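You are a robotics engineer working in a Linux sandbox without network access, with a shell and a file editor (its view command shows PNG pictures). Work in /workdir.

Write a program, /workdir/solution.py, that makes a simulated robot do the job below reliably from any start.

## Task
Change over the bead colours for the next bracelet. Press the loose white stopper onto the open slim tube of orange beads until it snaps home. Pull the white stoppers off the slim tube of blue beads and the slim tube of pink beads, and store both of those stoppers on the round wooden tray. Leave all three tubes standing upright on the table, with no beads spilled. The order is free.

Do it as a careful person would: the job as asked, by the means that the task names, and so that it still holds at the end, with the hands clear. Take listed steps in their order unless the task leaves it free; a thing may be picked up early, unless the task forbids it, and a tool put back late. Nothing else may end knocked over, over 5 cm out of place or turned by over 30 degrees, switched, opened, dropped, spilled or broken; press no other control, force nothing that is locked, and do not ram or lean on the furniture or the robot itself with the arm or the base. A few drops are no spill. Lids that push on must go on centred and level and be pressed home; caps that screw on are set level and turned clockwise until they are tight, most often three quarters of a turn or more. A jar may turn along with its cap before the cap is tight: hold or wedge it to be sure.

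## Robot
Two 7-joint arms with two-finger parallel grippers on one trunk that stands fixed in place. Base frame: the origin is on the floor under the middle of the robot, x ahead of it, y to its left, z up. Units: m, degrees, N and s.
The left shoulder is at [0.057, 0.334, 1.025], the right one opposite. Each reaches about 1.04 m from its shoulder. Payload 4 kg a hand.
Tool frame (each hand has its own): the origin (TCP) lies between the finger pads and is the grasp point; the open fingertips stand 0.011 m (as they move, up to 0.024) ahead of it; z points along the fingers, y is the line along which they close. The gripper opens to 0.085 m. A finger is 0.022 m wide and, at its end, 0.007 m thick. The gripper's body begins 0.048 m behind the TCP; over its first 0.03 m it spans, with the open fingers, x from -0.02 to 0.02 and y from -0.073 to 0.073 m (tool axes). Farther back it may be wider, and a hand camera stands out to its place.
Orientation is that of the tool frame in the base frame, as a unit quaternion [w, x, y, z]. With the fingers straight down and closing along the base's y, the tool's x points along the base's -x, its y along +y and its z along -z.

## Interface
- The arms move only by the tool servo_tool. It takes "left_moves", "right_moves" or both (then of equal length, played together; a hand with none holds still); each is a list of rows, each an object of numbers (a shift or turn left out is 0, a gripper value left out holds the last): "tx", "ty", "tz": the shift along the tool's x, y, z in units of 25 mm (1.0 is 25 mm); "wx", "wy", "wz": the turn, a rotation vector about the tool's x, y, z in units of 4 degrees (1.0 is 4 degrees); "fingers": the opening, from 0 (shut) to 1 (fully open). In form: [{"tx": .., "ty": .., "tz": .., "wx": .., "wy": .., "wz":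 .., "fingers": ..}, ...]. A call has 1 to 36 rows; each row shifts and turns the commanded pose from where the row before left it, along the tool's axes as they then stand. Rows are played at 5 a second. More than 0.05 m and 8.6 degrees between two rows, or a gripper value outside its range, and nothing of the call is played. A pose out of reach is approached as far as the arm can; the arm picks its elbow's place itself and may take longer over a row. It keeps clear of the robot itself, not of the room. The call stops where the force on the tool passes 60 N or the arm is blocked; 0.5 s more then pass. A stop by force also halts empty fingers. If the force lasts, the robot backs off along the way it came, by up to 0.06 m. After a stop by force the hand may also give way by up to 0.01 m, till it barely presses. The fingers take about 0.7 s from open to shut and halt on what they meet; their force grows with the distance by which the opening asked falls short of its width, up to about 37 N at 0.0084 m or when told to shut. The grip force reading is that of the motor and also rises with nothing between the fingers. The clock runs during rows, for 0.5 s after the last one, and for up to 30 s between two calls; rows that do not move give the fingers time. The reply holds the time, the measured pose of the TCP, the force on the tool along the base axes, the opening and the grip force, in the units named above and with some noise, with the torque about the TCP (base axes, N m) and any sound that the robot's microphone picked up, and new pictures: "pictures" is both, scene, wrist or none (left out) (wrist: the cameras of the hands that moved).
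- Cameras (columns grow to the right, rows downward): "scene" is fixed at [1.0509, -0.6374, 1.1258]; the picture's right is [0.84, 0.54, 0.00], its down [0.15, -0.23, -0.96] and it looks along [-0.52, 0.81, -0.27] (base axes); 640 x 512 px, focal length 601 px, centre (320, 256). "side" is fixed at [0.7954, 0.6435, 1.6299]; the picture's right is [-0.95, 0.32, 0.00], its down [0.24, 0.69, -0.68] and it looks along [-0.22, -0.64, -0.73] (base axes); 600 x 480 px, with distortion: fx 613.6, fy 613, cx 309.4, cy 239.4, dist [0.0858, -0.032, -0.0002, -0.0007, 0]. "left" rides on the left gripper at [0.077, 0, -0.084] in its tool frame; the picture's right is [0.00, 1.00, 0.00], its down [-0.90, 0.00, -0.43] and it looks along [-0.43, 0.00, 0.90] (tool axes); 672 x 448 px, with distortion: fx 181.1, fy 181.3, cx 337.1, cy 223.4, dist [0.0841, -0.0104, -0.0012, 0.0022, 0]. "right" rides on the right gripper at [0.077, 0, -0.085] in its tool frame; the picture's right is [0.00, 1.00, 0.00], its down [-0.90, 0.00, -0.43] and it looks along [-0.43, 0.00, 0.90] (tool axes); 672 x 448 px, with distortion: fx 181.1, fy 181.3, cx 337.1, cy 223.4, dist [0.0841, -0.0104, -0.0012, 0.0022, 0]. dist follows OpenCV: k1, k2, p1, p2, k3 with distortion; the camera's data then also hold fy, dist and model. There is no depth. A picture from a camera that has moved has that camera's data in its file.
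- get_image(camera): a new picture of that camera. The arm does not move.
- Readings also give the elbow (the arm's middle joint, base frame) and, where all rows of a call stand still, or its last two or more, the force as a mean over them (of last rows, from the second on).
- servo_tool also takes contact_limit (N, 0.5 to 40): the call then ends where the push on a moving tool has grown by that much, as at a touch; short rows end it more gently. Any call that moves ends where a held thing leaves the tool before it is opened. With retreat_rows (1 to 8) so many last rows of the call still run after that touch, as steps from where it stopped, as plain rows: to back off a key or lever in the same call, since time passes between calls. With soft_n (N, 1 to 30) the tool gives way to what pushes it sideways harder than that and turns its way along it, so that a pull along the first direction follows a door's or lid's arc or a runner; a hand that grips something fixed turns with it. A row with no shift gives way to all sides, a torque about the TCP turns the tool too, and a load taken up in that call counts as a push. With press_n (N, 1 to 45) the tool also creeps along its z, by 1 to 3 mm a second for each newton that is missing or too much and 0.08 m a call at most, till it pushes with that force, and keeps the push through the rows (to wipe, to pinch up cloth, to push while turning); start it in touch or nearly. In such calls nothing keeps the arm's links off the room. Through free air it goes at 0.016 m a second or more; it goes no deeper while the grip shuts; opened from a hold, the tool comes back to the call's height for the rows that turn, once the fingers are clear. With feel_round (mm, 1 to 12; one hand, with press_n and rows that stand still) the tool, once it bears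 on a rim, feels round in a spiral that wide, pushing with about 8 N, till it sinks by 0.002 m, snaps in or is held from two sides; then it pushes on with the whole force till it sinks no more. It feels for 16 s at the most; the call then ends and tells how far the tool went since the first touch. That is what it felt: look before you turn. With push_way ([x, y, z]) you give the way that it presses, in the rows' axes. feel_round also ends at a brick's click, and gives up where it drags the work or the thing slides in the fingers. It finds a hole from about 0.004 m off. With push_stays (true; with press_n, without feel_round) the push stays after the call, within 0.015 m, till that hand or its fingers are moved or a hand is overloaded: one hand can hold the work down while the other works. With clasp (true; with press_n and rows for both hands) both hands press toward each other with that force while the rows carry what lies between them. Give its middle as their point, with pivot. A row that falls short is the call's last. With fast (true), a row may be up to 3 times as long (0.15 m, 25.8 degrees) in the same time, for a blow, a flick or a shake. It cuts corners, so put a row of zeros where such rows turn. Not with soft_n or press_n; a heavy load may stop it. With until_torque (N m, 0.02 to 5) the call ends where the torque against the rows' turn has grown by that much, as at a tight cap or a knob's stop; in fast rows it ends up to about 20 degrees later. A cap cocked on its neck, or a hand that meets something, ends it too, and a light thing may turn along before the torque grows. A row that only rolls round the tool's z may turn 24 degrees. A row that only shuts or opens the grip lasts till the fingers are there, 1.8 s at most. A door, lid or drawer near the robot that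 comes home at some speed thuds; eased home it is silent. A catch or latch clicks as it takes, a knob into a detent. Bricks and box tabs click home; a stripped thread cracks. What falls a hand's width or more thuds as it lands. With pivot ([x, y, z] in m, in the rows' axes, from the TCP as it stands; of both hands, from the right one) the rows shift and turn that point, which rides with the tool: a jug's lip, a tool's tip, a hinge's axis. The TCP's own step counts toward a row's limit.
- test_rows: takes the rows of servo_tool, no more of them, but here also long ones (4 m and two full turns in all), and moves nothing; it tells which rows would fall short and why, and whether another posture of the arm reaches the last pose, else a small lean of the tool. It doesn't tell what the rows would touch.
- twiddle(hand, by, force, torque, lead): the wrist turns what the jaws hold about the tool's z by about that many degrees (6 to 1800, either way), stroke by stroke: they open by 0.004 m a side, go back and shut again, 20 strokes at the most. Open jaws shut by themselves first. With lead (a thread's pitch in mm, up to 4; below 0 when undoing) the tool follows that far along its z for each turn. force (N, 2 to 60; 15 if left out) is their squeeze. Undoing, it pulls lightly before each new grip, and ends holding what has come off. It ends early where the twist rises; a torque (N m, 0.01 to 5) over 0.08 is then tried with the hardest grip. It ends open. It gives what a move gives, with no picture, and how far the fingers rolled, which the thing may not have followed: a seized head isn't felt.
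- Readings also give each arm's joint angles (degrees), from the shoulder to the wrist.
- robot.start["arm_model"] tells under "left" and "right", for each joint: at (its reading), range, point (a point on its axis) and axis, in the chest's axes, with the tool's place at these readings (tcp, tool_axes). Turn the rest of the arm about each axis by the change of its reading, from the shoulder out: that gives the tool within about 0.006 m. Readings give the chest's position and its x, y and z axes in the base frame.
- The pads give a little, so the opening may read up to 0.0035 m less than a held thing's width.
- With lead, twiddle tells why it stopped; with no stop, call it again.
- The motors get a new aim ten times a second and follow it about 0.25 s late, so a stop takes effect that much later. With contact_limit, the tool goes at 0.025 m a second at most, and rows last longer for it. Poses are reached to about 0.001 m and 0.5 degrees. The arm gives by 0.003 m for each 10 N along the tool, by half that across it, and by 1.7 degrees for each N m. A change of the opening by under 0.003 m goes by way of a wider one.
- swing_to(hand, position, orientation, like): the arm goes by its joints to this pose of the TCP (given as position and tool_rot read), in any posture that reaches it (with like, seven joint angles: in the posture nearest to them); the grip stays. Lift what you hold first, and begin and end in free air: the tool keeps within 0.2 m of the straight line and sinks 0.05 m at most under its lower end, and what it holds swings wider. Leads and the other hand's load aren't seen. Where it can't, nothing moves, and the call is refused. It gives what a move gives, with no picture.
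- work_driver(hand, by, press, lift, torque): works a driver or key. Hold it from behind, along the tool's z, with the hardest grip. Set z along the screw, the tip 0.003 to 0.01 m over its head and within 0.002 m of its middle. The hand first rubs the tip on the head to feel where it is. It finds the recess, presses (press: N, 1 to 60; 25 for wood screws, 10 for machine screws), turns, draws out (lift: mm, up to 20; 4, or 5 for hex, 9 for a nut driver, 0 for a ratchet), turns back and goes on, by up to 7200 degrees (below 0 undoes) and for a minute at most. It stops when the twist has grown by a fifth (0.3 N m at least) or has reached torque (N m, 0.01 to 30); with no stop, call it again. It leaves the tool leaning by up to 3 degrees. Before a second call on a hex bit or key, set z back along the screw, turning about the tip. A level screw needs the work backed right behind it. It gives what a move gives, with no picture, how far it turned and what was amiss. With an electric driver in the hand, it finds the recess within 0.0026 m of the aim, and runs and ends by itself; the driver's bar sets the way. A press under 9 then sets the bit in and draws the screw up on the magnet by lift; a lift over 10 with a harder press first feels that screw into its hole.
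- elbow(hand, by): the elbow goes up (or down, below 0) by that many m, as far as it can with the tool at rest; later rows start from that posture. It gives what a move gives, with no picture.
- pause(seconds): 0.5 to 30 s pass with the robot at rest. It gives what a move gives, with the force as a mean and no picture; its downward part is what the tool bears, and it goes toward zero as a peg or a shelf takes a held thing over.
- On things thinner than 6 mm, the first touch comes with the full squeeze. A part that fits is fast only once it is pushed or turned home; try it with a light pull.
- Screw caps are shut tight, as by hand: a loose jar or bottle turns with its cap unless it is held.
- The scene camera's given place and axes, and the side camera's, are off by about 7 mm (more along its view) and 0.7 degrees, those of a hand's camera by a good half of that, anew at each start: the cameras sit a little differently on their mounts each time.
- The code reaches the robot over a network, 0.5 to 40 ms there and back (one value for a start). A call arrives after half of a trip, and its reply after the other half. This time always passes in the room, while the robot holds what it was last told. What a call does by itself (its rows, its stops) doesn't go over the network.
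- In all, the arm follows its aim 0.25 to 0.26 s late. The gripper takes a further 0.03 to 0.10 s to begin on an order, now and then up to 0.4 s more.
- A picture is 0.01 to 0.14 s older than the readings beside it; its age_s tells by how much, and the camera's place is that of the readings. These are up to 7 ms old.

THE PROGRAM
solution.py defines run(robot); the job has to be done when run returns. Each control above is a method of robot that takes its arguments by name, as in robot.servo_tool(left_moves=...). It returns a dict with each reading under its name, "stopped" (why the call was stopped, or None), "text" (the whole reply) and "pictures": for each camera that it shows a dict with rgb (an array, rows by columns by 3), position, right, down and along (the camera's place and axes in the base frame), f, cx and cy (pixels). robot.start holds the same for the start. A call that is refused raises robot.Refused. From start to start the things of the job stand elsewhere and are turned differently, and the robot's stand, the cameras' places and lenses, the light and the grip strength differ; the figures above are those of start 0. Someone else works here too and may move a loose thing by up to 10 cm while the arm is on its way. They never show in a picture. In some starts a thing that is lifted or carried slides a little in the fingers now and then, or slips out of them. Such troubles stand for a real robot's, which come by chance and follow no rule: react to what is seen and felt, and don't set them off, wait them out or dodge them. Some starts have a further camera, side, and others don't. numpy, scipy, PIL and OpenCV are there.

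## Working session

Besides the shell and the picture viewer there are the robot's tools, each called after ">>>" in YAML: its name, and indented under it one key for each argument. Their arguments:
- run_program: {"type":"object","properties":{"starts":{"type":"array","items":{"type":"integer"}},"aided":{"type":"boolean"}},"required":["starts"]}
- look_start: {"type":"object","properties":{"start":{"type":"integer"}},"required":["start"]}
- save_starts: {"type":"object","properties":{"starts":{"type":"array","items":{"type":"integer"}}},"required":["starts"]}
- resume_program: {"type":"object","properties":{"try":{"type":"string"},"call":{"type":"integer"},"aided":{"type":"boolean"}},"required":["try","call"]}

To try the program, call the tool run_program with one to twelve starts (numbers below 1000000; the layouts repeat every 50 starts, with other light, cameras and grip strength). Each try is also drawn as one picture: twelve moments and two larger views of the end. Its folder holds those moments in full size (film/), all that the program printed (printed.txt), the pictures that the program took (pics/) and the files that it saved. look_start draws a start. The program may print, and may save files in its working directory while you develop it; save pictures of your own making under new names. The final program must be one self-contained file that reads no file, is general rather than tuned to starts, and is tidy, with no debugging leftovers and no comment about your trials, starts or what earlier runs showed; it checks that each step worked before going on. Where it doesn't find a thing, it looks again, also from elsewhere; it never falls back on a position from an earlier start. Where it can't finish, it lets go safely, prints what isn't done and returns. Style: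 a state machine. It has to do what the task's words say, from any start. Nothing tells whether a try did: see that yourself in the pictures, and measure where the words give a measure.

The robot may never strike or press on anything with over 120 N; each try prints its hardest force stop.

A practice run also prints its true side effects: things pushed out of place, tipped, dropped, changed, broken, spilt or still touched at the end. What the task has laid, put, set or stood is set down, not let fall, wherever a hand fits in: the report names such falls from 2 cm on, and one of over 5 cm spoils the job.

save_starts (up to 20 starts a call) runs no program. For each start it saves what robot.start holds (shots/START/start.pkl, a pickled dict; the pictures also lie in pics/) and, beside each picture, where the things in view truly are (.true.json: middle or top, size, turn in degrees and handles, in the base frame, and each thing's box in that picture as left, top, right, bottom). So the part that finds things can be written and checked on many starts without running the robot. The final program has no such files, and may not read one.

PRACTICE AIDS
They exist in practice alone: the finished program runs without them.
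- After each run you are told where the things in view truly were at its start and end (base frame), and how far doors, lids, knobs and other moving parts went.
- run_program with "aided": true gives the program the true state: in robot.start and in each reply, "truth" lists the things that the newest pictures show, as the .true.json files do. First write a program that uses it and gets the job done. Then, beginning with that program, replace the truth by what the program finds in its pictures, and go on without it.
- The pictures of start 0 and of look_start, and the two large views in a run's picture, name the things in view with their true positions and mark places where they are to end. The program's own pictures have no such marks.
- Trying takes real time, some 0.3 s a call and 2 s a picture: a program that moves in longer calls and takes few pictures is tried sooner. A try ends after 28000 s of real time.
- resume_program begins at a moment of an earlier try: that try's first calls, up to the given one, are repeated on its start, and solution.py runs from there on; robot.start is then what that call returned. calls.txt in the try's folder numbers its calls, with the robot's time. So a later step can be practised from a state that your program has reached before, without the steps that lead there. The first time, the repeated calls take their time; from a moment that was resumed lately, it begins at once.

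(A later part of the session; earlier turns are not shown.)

>>> run_program:
  starts: [100,102,104,105,108,110,113,118]

```text
start 100: the program ran to its end; ended at 291 s after 217 calls; force stops 0; side effects: none; picture: runs/024_start100/film.png
truly, at the start (base frame, m): seed bead tube middle [0.714, 0.086, 0.8], turned 108.0 degrees; seed bead tube middle [0.548, -0.088, 0.8], turned -64.0 degrees; round wooden tray middle [0.884, 0.081, 0.766], turned -150.0 degrees; seed bead tube middle [0.598, 0.269, 0.8], turned 83.0 degrees; bead tube stopper middle [0.548, -0.088, 0.842], turned -64.0 degrees; bead tube stopper middle [0.598, 0.269, 0.842], turned 83.0 degrees; bead tube stopper middle [0.67, -0.07, 0.767], turned -90.0 degrees
truly, at the end (base frame, m): seed bead tube middle [0.714, 0.088, 0.8], turned 108.0 degrees; seed bead tube middle [0.548, -0.088, 0.8], turned -64.0 degrees; round wooden tray middle [0.884, 0.081, 0.766], turned -150.0 degrees; seed bead tube middle [0.598, 0.27, 0.8], turned 83.0 degrees; round medallion blank middle [0.82, -0.505, 0.762], turned -90.0 degrees; polished cabochon stone middle [0.825, -0.42, 0.765], turned -90.0 degrees
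truly, parts that move: tool drawer slides from 0 (shut) to 320 (open) mm: 0 at the start, 0 to 0 on the way, 0 at the end; round nose pliers handle turns from 0 (shut) to 13 (open) degrees: -0 at the start, -0 to -0 on the way, -0 at the end
loose [-0.0437 -0.0175]
INSPECT: no stopper where one was seen
HOLD: test drop
tube blue [0.0035 0.0342]
HOLD: the blue tube may have been moved
tray pink [-0.0668  0.0161]
STORE: the tray has been moved
The job is done.
291.2 wake survey find recover survey find inspect pick recover survey find fetch lay_down find inspect pick hold press scout recover survey scout hold pull store scout hold pull recover survey scout store check

start 102: the program ran to its end; ended at 239 s after 195 calls; force stops 0; side effects: none; picture: runs/024_start102/film.png
truly, at the start (base frame, m): seed bead tube middle [0.644, -0.359, 0.8], turned 65.0 degrees; seed bead tube middle [0.588, 0.135, 0.8], turned -176.0 degrees; round wooden tray middle [0.784, -0.019, 0.766], turned -150.0 degrees; seed bead tube middle [0.557, -0.114, 0.8], turned 59.0 degrees; bead tube stopper middle [0.588, 0.135, 0.842], turned -176.0 degrees; bead tube stopper middle [0.557, -0.114, 0.842], turned 59.0 degrees; long beading needle middle [0.751, -0.036, 0.826], turned -153.0 degrees; long beading needle middle [0.752, -0.036, 0.826], turned -153.0 degrees; long beading needle middle [0.752, -0.037, 0.827], turned -152.0 degrees; long beading needle middle [0.755, -0.038, 0.827], turned -153.0 degrees; bead tube stopper middle [0.57, -0.17, 0.767], turned -90.0 degrees; glue tube cap middle [0.728, -0.009, 0.77], turned -48.0 degrees; small glue tube middle [0.757, 0.016, 0.771], turned -48.0 degrees; glue tube cap middle [0.745, -0.015,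 0.77], turned -48.0 degrees; small flowered vase middle [0.749, -0.047, 0.789], turned -150.0 degrees; small glue tube middle [0.773, 0.01, 0.769], turned -48.0 degrees
truly, at the end (base frame, m): seed bead tube middle [0.644, -0.359, 0.8], turned 64.0 degrees; seed bead tube middle [0.589, 0.134, 0.8], turned -177.0 degrees; round wooden tray middle [0.784, -0.019, 0.766], turned -150.0 degrees; seed bead tube middle [0.558, -0.114, 0.8], turned 59.0 degrees; bead tube stopper middle [0.644, -0.359, 0.842], turned -171.0 degrees; polished cabochon stone middle [0.725, -0.52, 0.765], turned -90.0 degrees; brass ring middle [0.74, 0.495, 0.762], turned -90.0 degrees; round medallion blank middle [0.72, -0.605, 0.762], turned -90.0 degrees; polished cabochon stone middle [0.75, -0.56, 0.765], turned -90.0 degrees; resin pendant middle [0.753, 0.349, 0.763], turned -110.0 degrees; measuring jug middle [0.775, 0.605, 0.832], turned 95.0 degrees; silver bangle middle [0.775, 0.435, 0.763], turned -90.0 degrees; resin pendant middle [0.765, 0.302, 0.763], turned -85.0 degrees; resin pendant middle [0.753, 0.256, 0.763], turned -60.0 degrees; round medallion blank middle [0.765, -0.64, 0.762], turned -90.0 degrees; tool drawer middle [0.639, 0.27, 0.641], slid to 0.0 (shut 0.0, open 0.32)
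truly, parts that move: tool drawer slides from 0 (shut) to 320 (open) mm: 0 at the start, 0 to 0 on the way, 0 at the end; round nose pliers handle turns from 0 (shut) to 13 (open) degrees: -0 at the start, -0 to -0 on the way, -0 at the end
loose [-0.0416  0.008 ]
INSPECT: no stopper where one was seen
HOLD: an arm fell short
tube orange [ 0.0305 -0.0095]
HOLD: the orange tube may have been moved
tray blue [-0.0151  0.0296]
STORE: the tray is not where it was
The job is done.
239.2 wake survey find recover survey find inspect pick

start 104: the program ran to its end; ended at 212 s after 179 calls; force stops 0; side effects: none; picture: runs/024_start104/film.png
truly, at the start (base frame, m): seed bead tube middle [0.761, -0.07, 0.8], turned -52.0 degrees; seed bead tube middle [0.649, 0.128, 0.8], turned -123.0 degrees; round wooden tray middle [0.884, 0.081, 0.766], turned -150.0 degrees; seed bead tube middle [0.726, 0.325, 0.8], turned 67.0 degrees; bead tube stopper middle [0.649, 0.128, 0.842], turned -123.0 degrees; bead tube stopper middle [0.726, 0.325, 0.842], turned 67.0 degrees; bead tube stopper middle [0.67, -0.07, 0.767], turned -90.0 degrees
truly, at the end (base frame, m): seed bead tube middle [0.761, -0.07, 0.8], turned -52.0 degrees; seed bead tube middle [0.65, 0.128, 0.8], turned -124.0 degrees; round wooden tray middle [0.884, 0.081, 0.766], turned -150.0 degrees; seed bead tube middle [0.727, 0.325, 0.8], turned 67.0 degrees; round medallion blank middle [0.82, -0.505, 0.762], turned -90.0 degrees; polished cabochon stone middle [0.825, -0.42, 0.765], turned -90.0 degrees
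truly, parts that move: tool drawer slides from 0 (shut) to 320 (open) mm: 0 at the start, 0 to 0 on the way, 0 at the end; round nose pliers handle turns from 0 (shut) to 13 (open) degrees: -0 at the start, -0 to -0 on the way, -0 at the end; spinner switch turns from -20 (shut) to 20 (open) degrees: -20 at the start, -20 to -20 on the way, -20 at the end
loose [-0.0319 -0.0315]
INSPECT: no stopper where one was seen
HOLD: test drop
Giving up on the orange tube's stopper: it can't be taken off the tray
tube pink [-0.048  -0.0273]
HOLD: the pink tube may have been moved
tray pink [-0.0738  0.0174]
STORE: the tray has been moved
Not done: the orange tube's stopper is pressed home
212.2 wake survey find recover survey find inspect pick recover survey find fetch scout hold pull store scout recover survey scout hold pull recover survey scout store check

start 105: the program ran to its end; ended at 408 s after 234 calls; force stops 0; side effects: none; picture: runs/024_start105/film.png
truly, at the start (base frame, m): seed bead tube middle [0.689, -0.398, 0.8], turned -124.0 degrees; seed bead tube middle [0.694, 0.141, 0.8], turned -157.0 degrees; round wooden tray middle [0.834, -0.019, 0.766], turned -150.0 degrees; seed bead tube middle [0.544, -0.003, 0.8], turned -75.0 degrees; bead tube stopper middle [0.544, -0.003, 0.842], turned -75.0 degrees; bead tube stopper middle [0.694, 0.141, 0.842], turned -157.0 degrees; resin pendant middle [0.803, 0.256, 0.763], turned -60.0 degrees; long beading needle middle [0.805, -0.038, 0.827], turned -153.0 degrees; glue tube cap middle [0.778, -0.009, 0.77], turned -48.0 degrees; small glue tube middle [0.807, 0.016, 0.771], turned -48.0 degrees; glue tube cap middle [0.795, -0.015, 0.77], turned -48.0 degrees; resin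 pendant middle [0.815, 0.302, 0.763], turned -85.0 degrees; small flowered vase middle [0.799, -0.047, 0.789], turned -150.0 degrees; small glue tube middle [0.823, 0.01, 0.769], turned -48.0 degrees; round nose pliers handle middle [0.858, 0.171, 0.764], turned to -0.0 degrees (shut 0.0, open 13.0); bead tube stopper middle [0.62, -0.17, 0.767], turned -90.0 degrees
truly, at the end (base frame, m): seed bead tube middle [0.689, -0.398, 0.8], turned -124.0 degrees; seed bead tube middle [0.695, 0.141, 0.8], turned -157.0 degrees; round wooden tray middle [0.833, -0.019, 0.766], turned -150.0 degrees; seed bead tube middle [0.544, -0.002, 0.8], turned -76.0 degrees; polished cabochon stone middle [0.775, -0.52, 0.765], turned -90.0 degrees; brass ring middle [0.79, 0.495, 0.762], turned -90.0 degrees; round medallion blank middle [0.77, -0.605, 0.762], turned -90.0 degrees; resin pendant middle [0.803, 0.349, 0.763], turned -110.0 degrees; polished cabochon stone middle [0.8, -0.56, 0.765], turned -90.0 degrees; measuring jug middle [0.825, 0.605, 0.832], turned 95.0 degrees; silver bangle middle [0.825, 0.435, 0.763], turned -90.0 degrees; resin pendant middle [0.815, 0.302, 0.763], turned -85.0 degrees
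truly, parts that move: round nose pliers handle turns from 0 (shut) to 13 (open) degrees: -0 at the start, -0 to -0 on the way, -0 at the end; tool drawer slides from 0 (shut) to 320 (open) mm: 0 at the start, 0 to 0 on the way, 0 at the end; spinner switch turns from -20 (shut) to 20 (open) degrees: -20 at the start, -20 to -20 on the way, -20 at the end
loose [0.008  0.0204]
INSPECT: no stopper where one was seen
HOLD: test drop
FETCH: the fingers found no stopper
FETCH: the fingers found no stopper
Giving up on the orange tube's stopper: it can't be taken off the tray
tray blue [0.0158 0.0553]
STORE: the tray has been moved
SCOUT: no free spot on the tray
SCOUT: no free spot on the tray
SCOUT: no free spot on the tray
SCOUT: no free spot on the tray
tube pink [ 0.0419 -0.0732]
HOLD: the pink tube is not where it was
Not done: the orange tube's stopper is pressed home
408.2 wake survey find recover survey find inspect pick recover survey find recover survey find recover survey find fetch scout hold pull recover survey scout store recover survey recover survey recover survey recover survey scout recover survey scout hold pull store check

start 108: the program ran to its end; ended at 169 s after 131 calls; force stops 0; side effects: none; picture: runs/024_start108/film.png
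truly, at the start (base frame, m): seed bead tube middle [0.776, -0.24, 0.8], turned 12.0 degrees; seed bead tube middle [0.695, 0.178, 0.8], turned 53.0 degrees; round wooden tray middle [0.884, 0.031, 0.766], turned -150.0 degrees; seed bead tube middle [0.655, 0.353, 0.8], turned 35.0 degrees; bead tube stopper middle [0.655, 0.353, 0.842], turned 35.0 degrees; bead tube stopper middle [0.695, 0.178, 0.842], turned 53.0 degrees; bead tube stopper middle [0.67, -0.12, 0.767], turned -90.0 degrees
truly, at the end (base frame, m): seed bead tube middle [0.776, -0.24, 0.8], turned 12.0 degrees; seed bead tube middle [0.696, 0.178, 0.8], turned 53.0 degrees; round wooden tray middle [0.884, 0.031, 0.766], turned -150.0 degrees; seed bead tube middle [0.655, 0.354, 0.8], turned 35.0 degrees; polished cabochon stone middle [0.825, -0.47, 0.765], turned -90.0 degrees; round medallion blank middle [0.82, -0.555, 0.762], turned -90.0 degrees
truly, parts that move: tool drawer slides from 0 (shut) to 320 (open) mm: 0 at the start, 0 to 0 on the way, 0 at the end; round nose pliers handle turns from 0 (shut) to 13 (open) degrees: -0 at the start, -0 to -0 on the way, -0 at the end; spinner switch turns from -20 (shut) to 20 (open) degrees: -20 at the start, -20 to -20 on the way, -20 at the end
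loose [0.0096 0.0125]
HOLD: test drop
Giving up on the orange tube's stopper: it can't be taken off the tray
tray pink [-0.0173  0.0306]
STORE: the tray has been moved
Not done: the orange tube's stopper is pressed home
168.8 wake survey find inspect pick recover survey find fetch scout hold pull store scout hold pull recover survey scout store check

start 110: the program ran to its end; ended at 220 s after 183 calls; force stops 0; side effects: none; picture: runs/024_start110/film.png
truly, at the start (base frame, m): seed bead tube middle [0.857, -0.21, 0.8], turned -39.0 degrees; seed bead tube middle [0.672, -0.038, 0.8], turned 48.0 degrees; round wooden tray middle [0.834, 0.031, 0.766], turned -150.0 degrees; seed bead tube middle [0.687, 0.173, 0.8], turned -169.0 degrees; bead tube stopper middle [0.687, 0.173, 0.842], turned -169.0 degrees; bead tube stopper middle [0.672, -0.038, 0.842], turned 48.0 degrees; bead tube stopper middle [0.62, -0.12, 0.767], turned -90.0 degrees; resin pendant middle [0.803, 0.306, 0.763], turned -60.0 degrees; long beading needle middle [0.801, 0.014, 0.826], turned -153.0 degrees; long beading needle middle [0.802, 0.014, 0.826], turned -153.0 degrees; long beading needle middle [0.802, 0.013, 0.827], turned -152.0 degrees; glue tube cap middle [0.778, 0.041, 0.77], turned -48.0 degrees; long beading needle middle [0.805, 0.012, 0.827], turned -153.0 degrees; resin pendant middle [0.815, 0.352, 0.763], turned -85.0 degrees; small glue tube middle [0.807, 0.066, 0.771], turned -48.0 degrees; glue tube cap middle [0.795, 0.035, 0.77], turned -48.0 degrees
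truly, at the end (base frame, m): seed bead tube middle [0.857, -0.21, 0.8], turned -39.0 degrees; seed bead tube middle [0.67, -0.037, 0.8], turned 48.0 degrees; round wooden tray middle [0.834, 0.031, 0.766], turned -150.0 degrees; seed bead tube middle [0.688, 0.174, 0.8], turned -168.0 degrees; polished cabochon stone middle [0.775, -0.47, 0.765], turned -90.0 degrees; round medallion blank middle [0.77, -0.555, 0.762], turned -90.0 degrees; polished cabochon stone middle [0.8, -0.51, 0.765], turned -90.0 degrees; resin pendant middle [0.803, 0.399, 0.763], turned -110.0 degrees; brass ring middle [0.79, 0.545, 0.762], turned -90.0 degrees; resin pendant middle [0.815, 0.352, 0.763], turned -85.0 degrees; silver bangle middle [0.825, 0.485, 0.763], turned -90.0 degrees; resin pendant middle [0.803, 0.306, 0.763], turned -60.0 degrees; round medallion blank middle [0.815, -0.59, 0.762], turned -90.0 degrees; measuring jug middle [0.825, 0.655, 0.832], turned 95.0 degrees
truly, parts that move: tool drawer slides from 0 (shut) to 320 (open) mm: 0 at the start, 0 to 0 on the way, 0 at the end; round nose pliers handle turns from 0 (shut) to 13 (open) degrees: -0 at the start, -0 to -0 on the way, -0 at the end
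loose [0.0736 0.0409]
INSPECT: no stopper where one was seen
HOLD: test drop
FETCH: the fingers found no stopper
Giving up on the orange tube's stopper: it can't be taken off the tray
tray blue [-0.0469 -0.0767]
STORE: the tray has been moved
tube pink [ 0.0531 -0.0664]
HOLD: the pink tube is not where it was
Not done: the orange tube's stopper is pressed home
220.4 wake survey find recover survey find inspect pick recover survey find recover survey find fetch scout hold pull recover survey scout store scout recover survey scout hold pull store check

start 113: the program ran to its end; ended at 294 s after 230 calls; force stops 0; side effects: none; picture: runs/024_start113/film.png
truly, at the start (base frame, m): seed bead tube middle [0.665, -0.158, 0.8], turned 12.0 degrees; seed bead tube middle [0.853, 0.236, 0.8], turned -60.0 degrees; round wooden tray middle [0.884, 0.081, 0.766], turned -150.0 degrees; seed bead tube middle [0.743, 0.066, 0.8], turned 76.0 degrees; bead tube stopper middle [0.743, 0.066, 0.842], turned 76.0 degrees; bead tube stopper middle [0.67, -0.07, 0.767], turned -90.0 degrees
truly, at the end (base frame, m): seed bead tube middle [0.666, -0.159, 0.8], turned 10.0 degrees; seed bead tube middle [0.855, 0.236, 0.8], turned -61.0 degrees; round wooden tray middle [0.884, 0.081, 0.766], turned -150.0 degrees; seed bead tube middle [0.744, 0.067, 0.8], turned 75.0 degrees; bead tube stopper middle [0.666, -0.159, 0.842], turned -179.0 degrees; round medallion blank middle [0.82, -0.505, 0.762], turned -90.0 degrees; polished cabochon stone middle [0.825, -0.42, 0.765], turned -90.0 degrees
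truly, parts that move: tool drawer slides from 0 (shut) to 320 (open) mm: 0 at the start, 0 to 0 on the way, 0 at the end; round nose pliers handle turns from 0 (shut) to 13 (open) degrees: -0 at the start, -0 to -0 on the way, -0 at the end
loose [0.0056 0.0496]
INSPECT: no stopper where one was seen
HOLD: test drop
tube orange [-0.072   0.0635]
HOLD: the orange tube may have been moved
tray blue [-0.0173 -0.0452]
STORE: the tray has been moved
The job is done.
294.4 wake survey find recover survey find inspect pick recover survey find fetch lay_down find inspect turn find inspect pick recover survey hold press scout hold pull recover survey scout store scout hold pull store check

start 118: the program ran to its end; ended at 394 s after 311 calls; force stops 0; side effects: none; picture: runs/024_start118/film.png
truly, at the start (base frame, m): seed bead tube middle [0.539, -0.044, 0.8], turned -81.0 degrees; seed bead tube middle [0.658, 0.221, 0.8], turned 19.0 degrees; round wooden tray middle [0.784, 0.031, 0.766], turned -150.0 degrees; seed bead tube middle [0.525, 0.163, 0.8], turned -76.0 degrees; bead tube stopper middle [0.525, 0.163, 0.842], turned -76.0 degrees; bead tube stopper middle [0.57, -0.12, 0.767], turned -90.0 degrees; bead tube stopper middle [0.658, 0.221, 0.842], turned 19.0 degrees; long beading needle middle [0.751, 0.014, 0.826], turned -153.0 degrees; long beading needle middle [0.752, 0.013, 0.827], turned -152.0 degrees; long beading needle middle [0.752, 0.014, 0.826], turned -153.0 degrees; long beading needle middle [0.755, 0.012, 0.827], turned -153.0 degrees; small flowered vase middle [0.749, 0.003, 0.789], turned -150.0 degrees; glue tube cap middle [0.728, 0.041, 0.77], turned -48.0 degrees; glue tube cap middle [0.745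, 0.035, 0.77], turned -48.0 degrees; resin pendant middle [0.753, 0.306, 0.763], turned -60.0 degrees
truly, at the end (base frame, m): seed bead tube middle [0.54, -0.045, 0.8], turned -82.0 degrees; seed bead tube middle [0.659, 0.221, 0.8], turned 19.0 degrees; round wooden tray middle [0.784, 0.031, 0.766], turned -150.0 degrees; seed bead tube middle [0.525, 0.164, 0.8], turned -75.0 degrees; polished cabochon stone middle [0.725, -0.47, 0.765], turned -90.0 degrees; round medallion blank middle [0.72, -0.555, 0.762], turned -90.0 degrees; resin pendant middle [0.753, 0.399, 0.763], turned -110.0 degrees; brass ring middle [0.74, 0.545, 0.762], turned -90.0 degrees; polished cabochon stone middle [0.75, -0.51, 0.765], turned -90.0 degrees; silver bangle middle [0.775, 0.485, 0.763], turned -90.0 degrees; resin pendant middle [0.765, 0.352, 0.763], turned -85.0 degrees; resin pendant middle [0.753, 0.306, 0.763], turned -60.0 degrees; measuring jug middle [0.775, 0.655, 0.832], turned 95.0 degrees; round medallion blank middle [0.765, -0.59, 0.762], turned -90.0 degrees; bead tube stopper middle [0.54, -0.045, 0.842], turned -148.0 degrees
truly, parts that move: round nose pliers handle turns from 0 (shut) to 13 (open) degrees: -0 at the start, -0 to -0 on the way, -0 at the end
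loose [ 0.0172 -0.0889]
INSPECT: no stopper where one was seen
HOLD: test drop
INSPECT: no stopper where one was seen
tube blue [ 0.0153 -0.0417]
HOLD: the blue tube may have been moved
tray blue [-0.0829  0.0229]
STORE: the tray has been moved
The job is done.
394.1 wake survey find recover survey find inspect pick recover survey find fetch lay_down find recover survey find inspect pick lay_down find inspect turn find inspect inspect turn find inspect pick hold press scout recover survey scout hold pull recover survey scout store scout hold pull store check
```

```bash
cd /workdir/dev; ls; wc -l p1_geometry.py p2_plan.py p3_rig.py v1_view.py v2_tubes.py v3_stopper.py v4_tray.py m1_job.py; cat mk.sh
```

```text
a_head.py
a_machine.py
audit.py
base.py
brief.py
d_tail.py
e1.py
e2.py
e3.py
e4.py
env.py
final.py
geo.py
h_drop.py
h_exp.py
h_moved.py
judge.py
layouts.json
logs.py
m1.png
m1_job.py
m2.png
mk.sh
mk_aided.sh
mont.py
old
p1_geometry.py
p2_plan.py
p3_rig.py
show.py
study.py
sub.py
summ.py
t_bias.py
t_cal.py
t_cap.py
t_carry.py
t_case.py
t_case2.py
t_col.py
t_count.py
t_fetch.py
t_fetch2.py
t_find.py
t_fit.py
t_fit2.py
t_hard.py
t_hover.py
t_moved.py
t_plan.py
t_press.py
t_pull.py
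t_rand.py
t_route.py
t_see.py
t_spread.py
t_tmp.py
t_tray.py
t_tube.py
v1_view.py
v2_tubes.py
v3_stopper.py
v4_tray.py
x_pull.py
  221 p1_geometry.py
  285 p2_plan.py
  203 p3_rig.py
   91 v1_view.py
   54 v2_tubes.py
  143 v3_stopper.py
   75 v4_tray.py
  582 m1_job.py
 1654 total
cd /workdir/dev; cat p1_geometry.py p2_plan.py p3_rig.py v1_view.py v2_tubes.py v3_stopper.py v4_tray.py m1_job.py > final.py
if [ "$1" = final ]; then cp final.py ../solution.py; else cat final.py d_tail.py $1 > ../solution.py; fi
python -m pyflakes final.py 2>/dev/null; python -c "import ast;ast.parse(open('/workdir/solution.py').read())"; wc -l final.py; awk 'length>120{print FILENAME": "FNR" too long"}' final.py
```

```bash
cd /workdir/dev; cat p1_geometry.py p2_plan.py
```

```text
"""Change over the bead colours: stopper the orange tube, open the blue and the pink one.

The right hand holds a tube low down while the left presses or pulls its stopper.
Everything is found in the pictures of the two hand cameras. The state machine is the class Job.

A pose is (x, y, z, heading, lean): the TCP's place, the compass direction of the
fingers and their angle from straight down, with the hand camera on the upper side.
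A lane is the way in to a pose: hovering above everything, just short of it, and there.
"""
import copy
import itertools
import math
from collections import namedtuple
from enum import Enum, auto
from functools import lru_cache

import cv2
import numpy as np
from numpy.lib.stride_tricks import sliding_window_view
from scipy import ndimage
from scipy.optimize import minimize
from scipy.spatial import cKDTree
from scipy.spatial.transform import Rotation

# ------------------------------------------------------------------ sizes (m, degrees, N)

TABLE = 0.760
TUBE_R, TUBE_H = 0.0095, 0.080
HEAD_R, HEAD_H, PLUG_R, PLUG_H = 0.010, 0.009, 0.0055, 0.005
TRAY_R, TRAY_RIM, TRAY_FLOOR = 0.070, 0.012, 0.004
MOUTH = TABLE + TUBE_H
COLOURS = ("orange", "blue", "pink")

HANDS = UPPER, HOLDER = "left", "right"
OTHER = {"left": "right", "right": "left"}
SIDE = {"left": 1.0, "right": -1.0}
SHOULDER = {hand: np.array([0.058, 0.334 * SIDE[hand], 1.025]) for hand in HANDS}
WRIST_BACK, ARM_SPAN = 0.3095, 0.727
FULL_OPENING, HOLD_OPENING, PINCH_OPENING, FETCH_OPENING, RELEASE_OPENING = 0.085, 0.046, 0.038, 0.032, 0.029
LEAST_WIDTH = 0.011  # fingers that shut further hold no stopper
HOVER_Z, ARMS_APART = 0.94, 0.025
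UP = np.array([0.0, 0.0, 1.0])


# ------------------------------------------------------------------ poses and paths

def unit(heading):
    """Level unit vector of a heading."""
    a = np.radians(heading)
    return np.stack([np.cos(a), np.sin(a), np.zeros_like(a)], -1)


def wrapped(angle):
    return (angle + 180) % 360 - 180


def at_height(xy, z):
    return np.concatenate([xy, np.full((*xy.shape[:-1], 1), z)], -1)


def grid_round(centre, reach, step):
    """The points of a square grid that lie within reach of a centre."""
    line = np.arange(-reach, reach + step / 2, step)
    offsets = np.stack(np.meshgrid(line, line), -1).reshape(-1, 2)
    return centre + offsets[np.linalg.norm(offsets, axis=1) <= reach]


def axes(pose):
    """Tool axes (as columns) of one pose or of an array of poses."""
    ahead, lean = unit(pose[..., 3]), np.radians(pose[..., 4])[..., None]
    x = ahead * np.cos(lean) + UP * np.sin(lean)
    z = ahead * np.sin(lean) - UP * np.cos(lean)
    return np.stack([x, np.cross(z, x), z], -1)


def shifted(pose, by):
    return pose + np.append(by, [0.0, 0.0])


def pose_with(tool_point, place, heading, lean):
    """The pose that puts a point of the tool frame at a place."""
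    pose = np.array([*place, heading, lean], float)
    return shifted(pose, -axes(pose) @ tool_point)


def hold_pose(xy, heading, lean):
    """The pads round the lower half of a tube."""
    return pose_with([0.0, 0.0, 0.013], [*xy, TABLE + 0.035], heading, lean)


def pinch_pose(xy, z, heading, lean):
    """The pads on either side of a stopper, with their lowest corners at height z."""
    pose = pose_with([-0.006, 0.0, 0.0185], [*xy, z], heading, lean)
    pose[2] = z + 0.024 * math.cos(math.radians(lean)) + 0.011 * abs(math.sin(math.radians(lean)))
    return pose


def lane(pose, back, up=0.0, farther=0.0):
    near = shifted(pose, up * UP - back * axes(pose)[:, 2])
    hover = shifted(near, (HOVER_Z - near[2]) * UP - farther * unit(pose[3]))
    return np.array([hover, near, pose])


def hold_lane(xy, heading, lean):
    return lane(hold_pose(xy, heading, lean), back=0.04, farther=0.05)


def pinch_lane(xy, z, heading, lean):
    return lane(pinch_pose(xy, z, heading, lean), back=0.0, up=0.025)


def steps(way, stride, turn=7.0):
    """The poses along a way, after its first, at most a stride and a turn apart."""
    poses = []
    for a, b in zip(way[:-1], way[1:]):
        count = max(np.linalg.norm(b[:3] - a[:3]) / stride, np.linalg.norm(b[3:] - a[3:]) / turn, 1)
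        poses.extend(np.linspace(a, b, math.ceil(count) + 1)[1:])
    return np.array(poses)


def padded(poses, before, total):
    """The same poses, standing still before and after, so many in all."""
    return poses[np.clip(np.arange(total) - before, 0, len(poses) - 1)]


def mirrored(*pose):
    """A pose for the left hand, and its mirror image for the right."""
    return {hand: np.array(pose) * [1, SIDE[hand], 1, SIDE[hand], 1] for hand in HANDS}


OUTLOOKS = [mirrored(0.47, 0.24, 0.97, -42.0, 48.0), mirrored(0.56, 0.32, 0.99, -20.0, 45.0),
            mirrored(0.52, 0.40, 0.98, -62.0, 48.0), mirrored(0.68, 0.17, 0.98, -35.0, 40.0)]
ASIDE = mirrored(0.46, 0.45, 0.99, -30.0, 42.0)  # where a hand waits while the other works


# ------------------------------------------------------------------ the shape of hand and arm

def fingertip(opening):
    """How far the fingertips stand ahead of the TCP."""
    return math.sqrt(0.0575 ** 2 - (opening / 2 - 0.0057) ** 2) - 0.033


def hand_boxes(opening):
    """Low and high corners, in the tool frame, of the boxes that make up a hand."""
    half, tip = opening / 2, fingertip(opening)
    boxes = np.array([  # x from, x to, half width, z from, z to
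        (-0.017, 0.017, max(0.066, half + 0.031), -0.095, tip - 0.040),  # linkage
        (-0.011, 0.011, half + 0.0075, tip - 0.0375, tip),               # pads
        (-0.008, 0.008, half + 0.014, tip - 0.045, tip - 0.005),         # fingers
        (-0.053, -0.030, 0.020, -0.120, -0.070),                         # plug box
        (0.060, 0.097, 0.014, -0.112, -0.076),                           # camera
        (0.035, 0.070, 0.007, -0.125, -0.095),                           # its bracket
        (0.030, 0.077, 0.047, -0.162, -0.128)])                          # sensor bar
    return boxes[:, [0, 2, 3]] * [1, -1, 1], boxes[:, [1, 2, 4]]


def wrist_of(poses):
    return poses[..., :3] - WRIST_BACK * axes(poses)[..., 2]


def spare_reach(hand, poses):
    """How much farther out (or in) the arm could bring its wrist."""
    span = np.linalg.norm(wrist_of(poses) - SHOULDER[hand], axis=-1)
    return np.minimum(ARM_SPAN - span, span - 0.25)


def bowed_steps(hand, way, stride):
    """The steps along a way, bent forward where the wrist would pass too near the shoulder."""
    poses = []
    for a, b in zip(way[:-1], way[1:]):
        legs = [steps([a, shifted(a + share * (b - a), [bow, 0.0, 0.0]), b], stride)
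                for bow in (0.0, 0.06, 0.12, 0.18) for share in (0.5, 0.25, 0.75)]
        poses.extend(max(legs, key=lambda leg: min(spare_reach(hand, leg).min(), 0.02)))
    return np.array(poses)


def rod_distance(points, a, b):
    along = (b - a)[..., None, :]
    offset = points - a[..., None, :]
    share = np.clip((offset * along).sum(-1) / (along ** 2).sum(-1), 0, 1)
    return np.linalg.norm(offset - share[..., None] * along, axis=-1)


def distance_to_arm(hand, poses, opening, points):
    """Distance of each point from the hand and forearm, for each pose."""
    turn = axes(poses)
    local = (points - poses[:, None, :3]) @ turn
    low, high = hand_boxes(opening)
    out = np.maximum(low - local[:, :, None], local[:, :, None] - high)
    knuckle = np.array([opening / 2 + 0.030, fingertip(opening) - 0.046])
    normal = np.array([knuckle[1] + 0.064, 0.066 - knuckle[0]])
    slope = (np.abs(local[..., 1]) - knuckle[0]) * normal[0] + (local[..., 2] - knuckle[1]) * normal[1]
    out[:, :, 0, 1] = np.maximum(out[:, :, 0, 1], slope / np.linalg.norm(normal))
    boxes = np.linalg.norm(np.maximum(out, 0), axis=-1) + np.minimum(out.max(-1), 0)
    wrist = wrist_of(poses)
    body = rod_distance(points, poses[:, :3] - 0.125 * turn[..., 2], wrist) - 0.039
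    forearm = rod_distance(points, wrist, SHOULDER[hand][None]) - 0.050
    return np.minimum(boxes.min(-1), np.minimum(body, forearm))


def clearance(hand, poses, opening, balls):
    """For each pose, the least gap to a set of balls (x, y, z, radius)."""
    if not len(balls):
        return np.ones(len(poses))
    return (distance_to_arm(hand, poses, opening, balls[None, :, :3]) - balls[:, 3]).min(-1)


def gap_between_arms(poses):
    """The least gap between the two arms while they pass through their poses together."""
    low, high = hand_boxes(HOLD_OPENING)
    shares = np.array(list(itertools.product((0, 1), (0, 0.5, 1), (0, 1))))
    corners = (low[1:, None] + shares * (high - low)[1:, None]).reshape(-1, 3)
    linkage = [(0, side * y, z) for side in (-1, 1) for y, z in ((0.042, -0.03), (0.056, -0.065))]
    body = [(0, 0, -z) for z in np.linspace(0.125, WRIST_BACK, 6)]
    local = np.vstack([corners, linkage, body])
    radii = np.concatenate([np.zeros(len(corners)), [0.014] * len(linkage), [0.043] * len(body)])
    gaps = []
    for hand in HANDS:
        points = poses[hand][:, None, :3] + local @ axes(poses[hand]).transpose(0, 2, 1)
        gaps.append((distance_to_arm(OTHER[hand], poses[OTHER[hand]], HOLD_OPENING, points) - radii).min())
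    return min(gaps)


# ------------------------------------------------------------------ what stands on the table

def ring(centre, radius, z, ball, count):
    """Balls round a level circle."""
    places = np.append(centre, z) + radius * unit(np.linspace(0, 360, count, endpoint=False))
    return np.column_stack([places, np.full(count, ball)])


def stopper_ball(xy, floor=TABLE):
    return np.array([[*xy, floor + 0.006, 0.011]])


def idle_arm(hand):
    """Balls that cover the hand and wrist that wait aside while this hand works."""
    pose = ASIDE[OTHER[hand]]
    return np.column_stack([np.linspace(pose[:3], wrist_of(pose), 5), np.full(5, 0.11)])


class Scene:
    """Where the things were last seen, and at which poses a hand has had no luck."""

    def __init__(self):
        self.tubes = {}
        self.loose = self.tray = self.vase = None
        self.on_tray = None  # covered cells of the tray's floor
        self.covered = None  # tree of the cells that are not bare table
        self.edge = None     # x of the table's near edge
        self.failed = {hand: [] for hand in HANDS}

    def with_tube(self, colour, xy):
        scene = copy.copy(self)
        scene.tubes = {**self.tubes, colour: xy}
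        return scene

    def obstacles(self, *but):
        """Balls that cover the tubes, the loose stopper and the vase with its needles."""
        balls = [np.zeros((0, 4))]
        for colour, xy in self.tubes.items():
            if colour not in but:
                balls.append([[*xy, TABLE + height, 0.011] for height in np.linspace(0.01, 0.081, 6)])
        if self.loose is not None and "loose" not in but:
            balls.append(stopper_ball(self.loose))
        if self.vase is not None:
            body = ((0.022, 0.019), (0.046, 0.012), (0.060, 0.012), (0.074, 0.016))
            balls.append([[*self.vase, TABLE + height, radius] for height, radius in body])
            for height in (0.090, 0.108, 0.126):
                balls.append(ring(self.vase, (height - 0.04) / 3, TABLE + height, 0.006, 10))
        return np.vstack(balls)

    def rim(self):
        """Balls that cover the tray's rim."""
        if self.tray is None:
            return np.zeros((0, 4))
        return ring(self.tray, TRAY_R - 0.0025, TABLE + TRAY_RIM - 0.003, 0.003, 60)

    def clutter(self):
        """Balls that cover what lies on the tray."""
        return np.column_stack([at_height(self.on_tray, TABLE + 0.013), np.full(len(self.on_tray), 0.004)])

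    def free_round(self, places, *but):
        """How far the table is bare round each place."""
        return np.minimum(self.covered.query(places)[0], gap_on_plan(places, self.obstacles(*but)))

    def margins(self, hand, lanes, opening, balls):
        """The least gap along each lane; -1 where part of it is out of reach or it has failed before."""
        lanes = np.reshape(lanes, (-1, 3, 5))
        down = np.linspace(lanes[:, 0], lanes[:, 1], 7, axis=1)
        inward = np.linspace(lanes[:, 1], lanes[:, 2], 4, axis=1)[:, 1:]
        poses = np.concatenate([down, inward], axis=1)
        reach = spare_reach(hand, poses).min(1)
        for pose in self.failed[hand]:
            reach[(np.abs(lanes[:, 2] - pose) < [0.02, 0.02, 0.02, 12, 20]).all(1)] = -1
        margins = np.full(len(lanes), -1.0)
        for chunk in np.array_split(np.flatnonzero(reach > 0), 1 + len(lanes) // 50):
            if len(chunk):
                gaps = clearance(hand, poses[chunk].reshape(-1, 5), opening, balls).reshape(len(chunk), -1)
                margins[chunk] = np.minimum(gaps.min(1), ENOUGH + 0.003 + reach[chunk])
        return margins


def gap_on_plan(places, balls):
    """For each place, the least gap to a set of balls as seen from above."""
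    return (np.linalg.norm(places[:, None] - balls[:, :2], axis=-1) - balls[:, 3]).min(1, initial=1.0)


# ------------------------------------------------------------------ choosing the ways in

LEAST_ROOM, SCANT, ENOUGH, AMPLE = 0.004, 0.006, 0.011, 0.028  # room round a hand
HOLD_LEANS, PINCH_LEANS = (62.0, 66.0, 70.0), (55.0, 45.0)
LOW_GRIP, HIGH_TOUCH = 0.002, 0.018  # pad corners over the floor: to pinch a stopper, and to reach over a rim
DEEP_GRIP = 0.007                    # pad corners under a tube's mouth, to pinch its stopper

Stance = namedtuple("Stance", "hold pinch")              # (heading, lean) of the holding and of the upper hand
Grasp = namedtuple("Grasp", "hand heading pick put z")   # with the leans for picking up and for putting down
Shift = namedtuple("Shift", "colour hand hold goal")


def headings(hand, step=10.0):
    """Headings that suit an arm: from a little outward to well inward."""
    return -SIDE[hand] * np.arange(-40.0, 101.0, step)


def stance_lanes(stance, xy):
    return {UPPER: pinch_lane(xy, MOUTH - DEEP_GRIP, *stance.pinch), HOLDER: hold_lane(xy, *stance.hold)}


@lru_cache(maxsize=None)
def stance_gap(spread, hold_lean, pinch_lean):
    """The least gap between the two hands at a tube, with that angle between their headings."""
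    lanes = stance_lanes(Stance((spread / 2, hold_lean), (-spread / 2, pinch_lean)), (0.6, 0.0))
    upper = steps(lanes[UPPER], 0.02)
    return gap_between_arms({UPPER: upper, HOLDER: padded(lanes[HOLDER][2:], 0, len(upper))})


def best_stance(scene, colour, leans=PINCH_LEANS):
    """The stance with the most room round a tube, and that room."""
    xy, balls = scene.tubes[colour], scene.obstacles(colour, "loose" if colour == "orange" else None)
    holds = list(itertools.product(headings(HOLDER), HOLD_LEANS))
    pinches = list(itertools.product(headings(UPPER), leans))
    hold_rooms = scene.margins(HOLDER, [hold_lane(xy, *hold) for hold in holds], HOLD_OPENING, balls)
    pinch_lanes = [pinch_lane(xy, MOUTH - DEEP_GRIP, *pinch) for pinch in pinches]
    pinch_rooms = scene.margins(UPPER, pinch_lanes, PINCH_OPENING, balls)
    options = []
    for (hold, hold_room), (pinch, pinch_room) in itertools.product(zip(holds, hold_rooms), zip(pinches, pinch_rooms)):
        spread = hold[0] - pinch[0]
        if min(hold_room, pinch_room) > 0 and 100 <= spread <= 170:
            room = min(hold_room, pinch_room, 3 * stance_gap(spread, hold[1], pinch[1]) - 0.010)
            strain = abs(spread - 130) + max(abs(hold[0]), abs(pinch[0]))
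            score = min(room, 0.020) + 0.1 * (min(hold_room, 0.05) + min(pinch_room, 0.05)) - 0.00003 * strain
            options.append((score, Stance(hold, pinch), room))
    for _, stance, room in sorted(options, reverse=True):
        if gap_between_arms({hand: way[:1] for hand, way in stance_lanes(stance, xy).items()}) > ARMS_APART:
            return stance, room
    return None, -1.0


def best_hold(scene, colour, hand, path):
    """The heading and lean with the most room for one hand to take a tube along a path, and that room."""
    holds = list(itertools.product(headings(hand), HOLD_LEANS[::2]))
    balls = np.vstack([scene.obstacles(colour), idle_arm(hand)])
    rooms = scene.margins(hand, [hold_lane(xy, *hold) for hold in holds for xy in path], HOLD_OPENING, balls)
    rooms = rooms.reshape(len(holds), -1).min(1)
    strain = np.abs(np.array(holds)[:, 0] + 40 * SIDE[hand])
    return holds[(np.minimum(rooms, AMPLE) - 0.00003 * strain).argmax()], rooms.max()


def room_to_hold(scene, colour):
    return max(best_hold(scene, colour, hand, [scene.tubes[colour]])[1] for hand in HANDS)


def tube_lookout(xy):
    """A hand, and a pose from which its camera sees the top of a tube well."""
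    def ease(option):
        hand, pose = option
        return min(spare_reach(hand, pose), 0.05) - 0.0002 * abs(pose[3] + 50 * SIDE[hand]) + 0.01 * SIDE[hand] * xy[1]

    return max(((hand, hold_lane(xy, heading, 66.0)[0]) for hand in HANDS for heading in headings(hand)), key=ease)


def plain_grasps(hands, leans, height):
    return [Grasp(hand, heading, lean, lean, TABLE + height)
            for hand in hands for heading in headings(hand) for lean in leans]


def turning_grasps(tilt, bearing, lean_pairs):
    """Grasps that raise a fallen stopper's top by a change of lean."""
    grasps = []
    for hand, (high, low) in itertools.product(HANDS, lean_pairs):
        for toward_top, leans in ((180.0, (high, low)), (0.0, (low, high))):
            options = headings(hand) if tilt == 180 else wrapped(bearing + toward_top + np.array([0, -10, 10]))
            grasps += [Grasp(hand, heading, *leans, TABLE + LOW_GRIP)
                       for heading in options if -40 <= -SIDE[hand] * heading <= 100]
    return grasps


def grasp_lanes(grasp, xy):
    """The lane to a stopper at the larger of a grasp's leans, and on from just above it to the smaller."""
    low, high = (pinch_lane(xy, grasp.z, grasp.heading, lean) for lean in sorted([grasp.pick, grasp.put]))
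    return high, np.array([high[1], *low[1:]])


def best_grasp(scene, xy, grasps, bearing=None):
    """The grasp with the most room round a stopper, in line with a fallen one's bearing if it can, and that room."""
    best, best_room, best_score = None, -1.0, -2.0
    for hand in HANDS:
        own = [grasp for grasp in grasps if grasp.hand == hand]
        balls = np.vstack([scene.obstacles("loose"), scene.rim(), idle_arm(hand)])
        rooms = scene.margins(hand, [grasp_lanes(grasp, xy) for grasp in own], PINCH_OPENING, balls)
        for grasp, room in zip(own, rooms.reshape(-1, 2).min(1)):
            strain = abs(grasp.heading + 50 * SIDE[hand]) + abs(grasp.pick - 55)
            if bearing is not None:
                strain += 400 * abs(math.sin(math.radians(grasp.heading - bearing)))
            score = min(room, AMPLE) + min(room, ENOUGH) - 0.00003 * strain
            if score > best_score:
                best, best_room, best_score = grasp, room, score
    return best, best_room


def best_fetch(scene, xy):
    """The hand and lane for taking a stopper off the tray, gripped as low as there is room for; or None."""
    offset = xy - scene.tray
    xy = scene.tray + offset * (TRAY_R - 0.020) / max(np.linalg.norm(offset), TRAY_R - 0.020)
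    clutter = scene.clutter()[np.linalg.norm(scene.on_tray - xy, axis=1) > 0.019]
    balls = np.vstack([scene.obstacles(), scene.rim(), clutter])
    for height, hand in itertools.product((TRAY_FLOOR + LOW_GRIP, TRAY_RIM - 0.002, TRAY_RIM + 0.002), HANDS):
        lanes = [lane(pinch_pose(xy, TABLE + height, heading, lean), back, 0.025)
                 for heading in headings(hand) for lean in (70.0, 62.0, 55.0, 45.0, 30.0) for back in (0.0, 0.06)]
        rooms = scene.margins(hand, lanes, FETCH_OPENING, balls)
        if rooms.max() > 0.002:
            return hand, lanes[rooms.argmax()]
    return None


def best_drag(scene, xy):
    """The short way along the table that brings a stopper farthest into the open."""
    def openness(way):
        path = xy + np.linspace(0.25, 1, 4)[:, None] * way
        return np.minimum(scene.free_round(path, "loose"), gap_on_plan(path, scene.rim())).sum()

    return max(0.035 * unit(np.arange(0.0, 360.0, 15.0))[:, :2], key=openness)


def best_resting_lane(scene, hand, lean):
    """The lane for laying a stopper on an open part of the table, or None."""
    middle = np.array([scene.edge + 0.1, 0.03])
    spots = grid_round(middle, 0.3, 0.02)
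    free = scene.free_round(spots)
    for spot in spots[np.argsort(0.15 * np.linalg.norm(spots - middle, axis=1) - np.minimum(free, 0.09))[:30]]:
        grasp, room = best_grasp(scene, spot, plain_grasps([hand], [lean], LOW_GRIP))
        if room >= ENOUGH and scene.free_round(spot[None])[0] > 0.03:
            return grasp_lanes(grasp, spot)[0]
    return None


def best_tray_lane(scene, more_to_come):
    """The lane to a free spot of the tray, and its room. With another stopper to come, it leaves that one room."""
    low, tall = np.vstack([scene.clutter(), scene.rim()]), scene.obstacles()
    spots = grid_round(scene.tray, 0.048, 0.006)
    free = gap_on_plan(spots, np.vstack([low, tall[tall[:, 2] < TABLE + 0.03]])) - HEAD_R
    lanes, rooms, balls = [], [], []
    for spot, around in zip(spots[free > 0.002], free[free > 0.002]):
        poses = np.array([pinch_pose(spot, TABLE + TRAY_FLOOR + LOW_GRIP, *option)
                          for option in itertools.product(headings(UPPER, 7.0), (45.0, 52.0, 59.0))])
        poses = poses[spare_reach(UPPER, poses) > 0]
        if not len(poses):
            continue
        room = np.minimum(clearance(UPPER, poses, RELEASE_OPENING, tall),
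                          2 * clearance(UPPER, poses, RELEASE_OPENING, low) + 0.006)
        order = np.argsort(-room)[:6]
        options = [lane(pose, back, 0.025) for pose in poses[order] for back in (0.0, 0.05)]
        room = np.minimum(np.repeat(room[order], 2), scene.margins(UPPER, options, RELEASE_OPENING, tall))
        lanes.append(options[room.argmax()])
        rooms.append(min(room.max(), around + 0.006))
        balls.append(stopper_ball(spot, TABLE + TRAY_FLOOR)[0])
    lanes, rooms, balls = np.array(lanes), np.array(rooms), np.array(balls)
    if not len(lanes):
        return None, -1.0
    second = rooms
    if more_to_come:
        past = distance_to_arm(UPPER, lanes[:, 2], RELEASE_OPENING, balls[None, :, :3]) - balls[:, 3]
        apart = np.linalg.norm(balls[:, None, :2] - balls[:, :2], axis=-1) - 2 * HEAD_R
        second = np.minimum(np.minimum(2 * past + 0.006, apart), rooms[:, None]).max(0)
    best = (np.minimum(rooms, second) + 0.1 * (rooms + second) + (rooms >= LEAST_ROOM)).argmax()
    return lanes[best], rooms[best]


def best_shift(scene, room_in, needed):
    """The shortest shift of one tube that gives the needed room, by a measure of the scene; or None."""
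    for distance in (0.025, 0.045, 0.075, 0.11):
        best, best_room = None, needed
        for colour, way in itertools.product(scene.tubes, unit(np.arange(0.0, 360.0, 30.0))[:, :2]):
            path = scene.tubes[colour] + np.linspace(0, distance, 5)[:, None] * way
            free = scene.free_round(path, colour)
            if free[1:].min() < min(free[0], 0.022) or free[-1] < 0.028:
                continue
            gained = room_in(scene.with_tube(colour, path[-1]))
            for hand in HANDS if gained > best_room else ():
                hold, room = best_hold(scene, colour, hand, path)
                if min(room, gained) > best_room:
                    best, best_room = Shift(colour, hand, hold, path[-1]), min(room, gained)
        if best:
            return best
    return None
```

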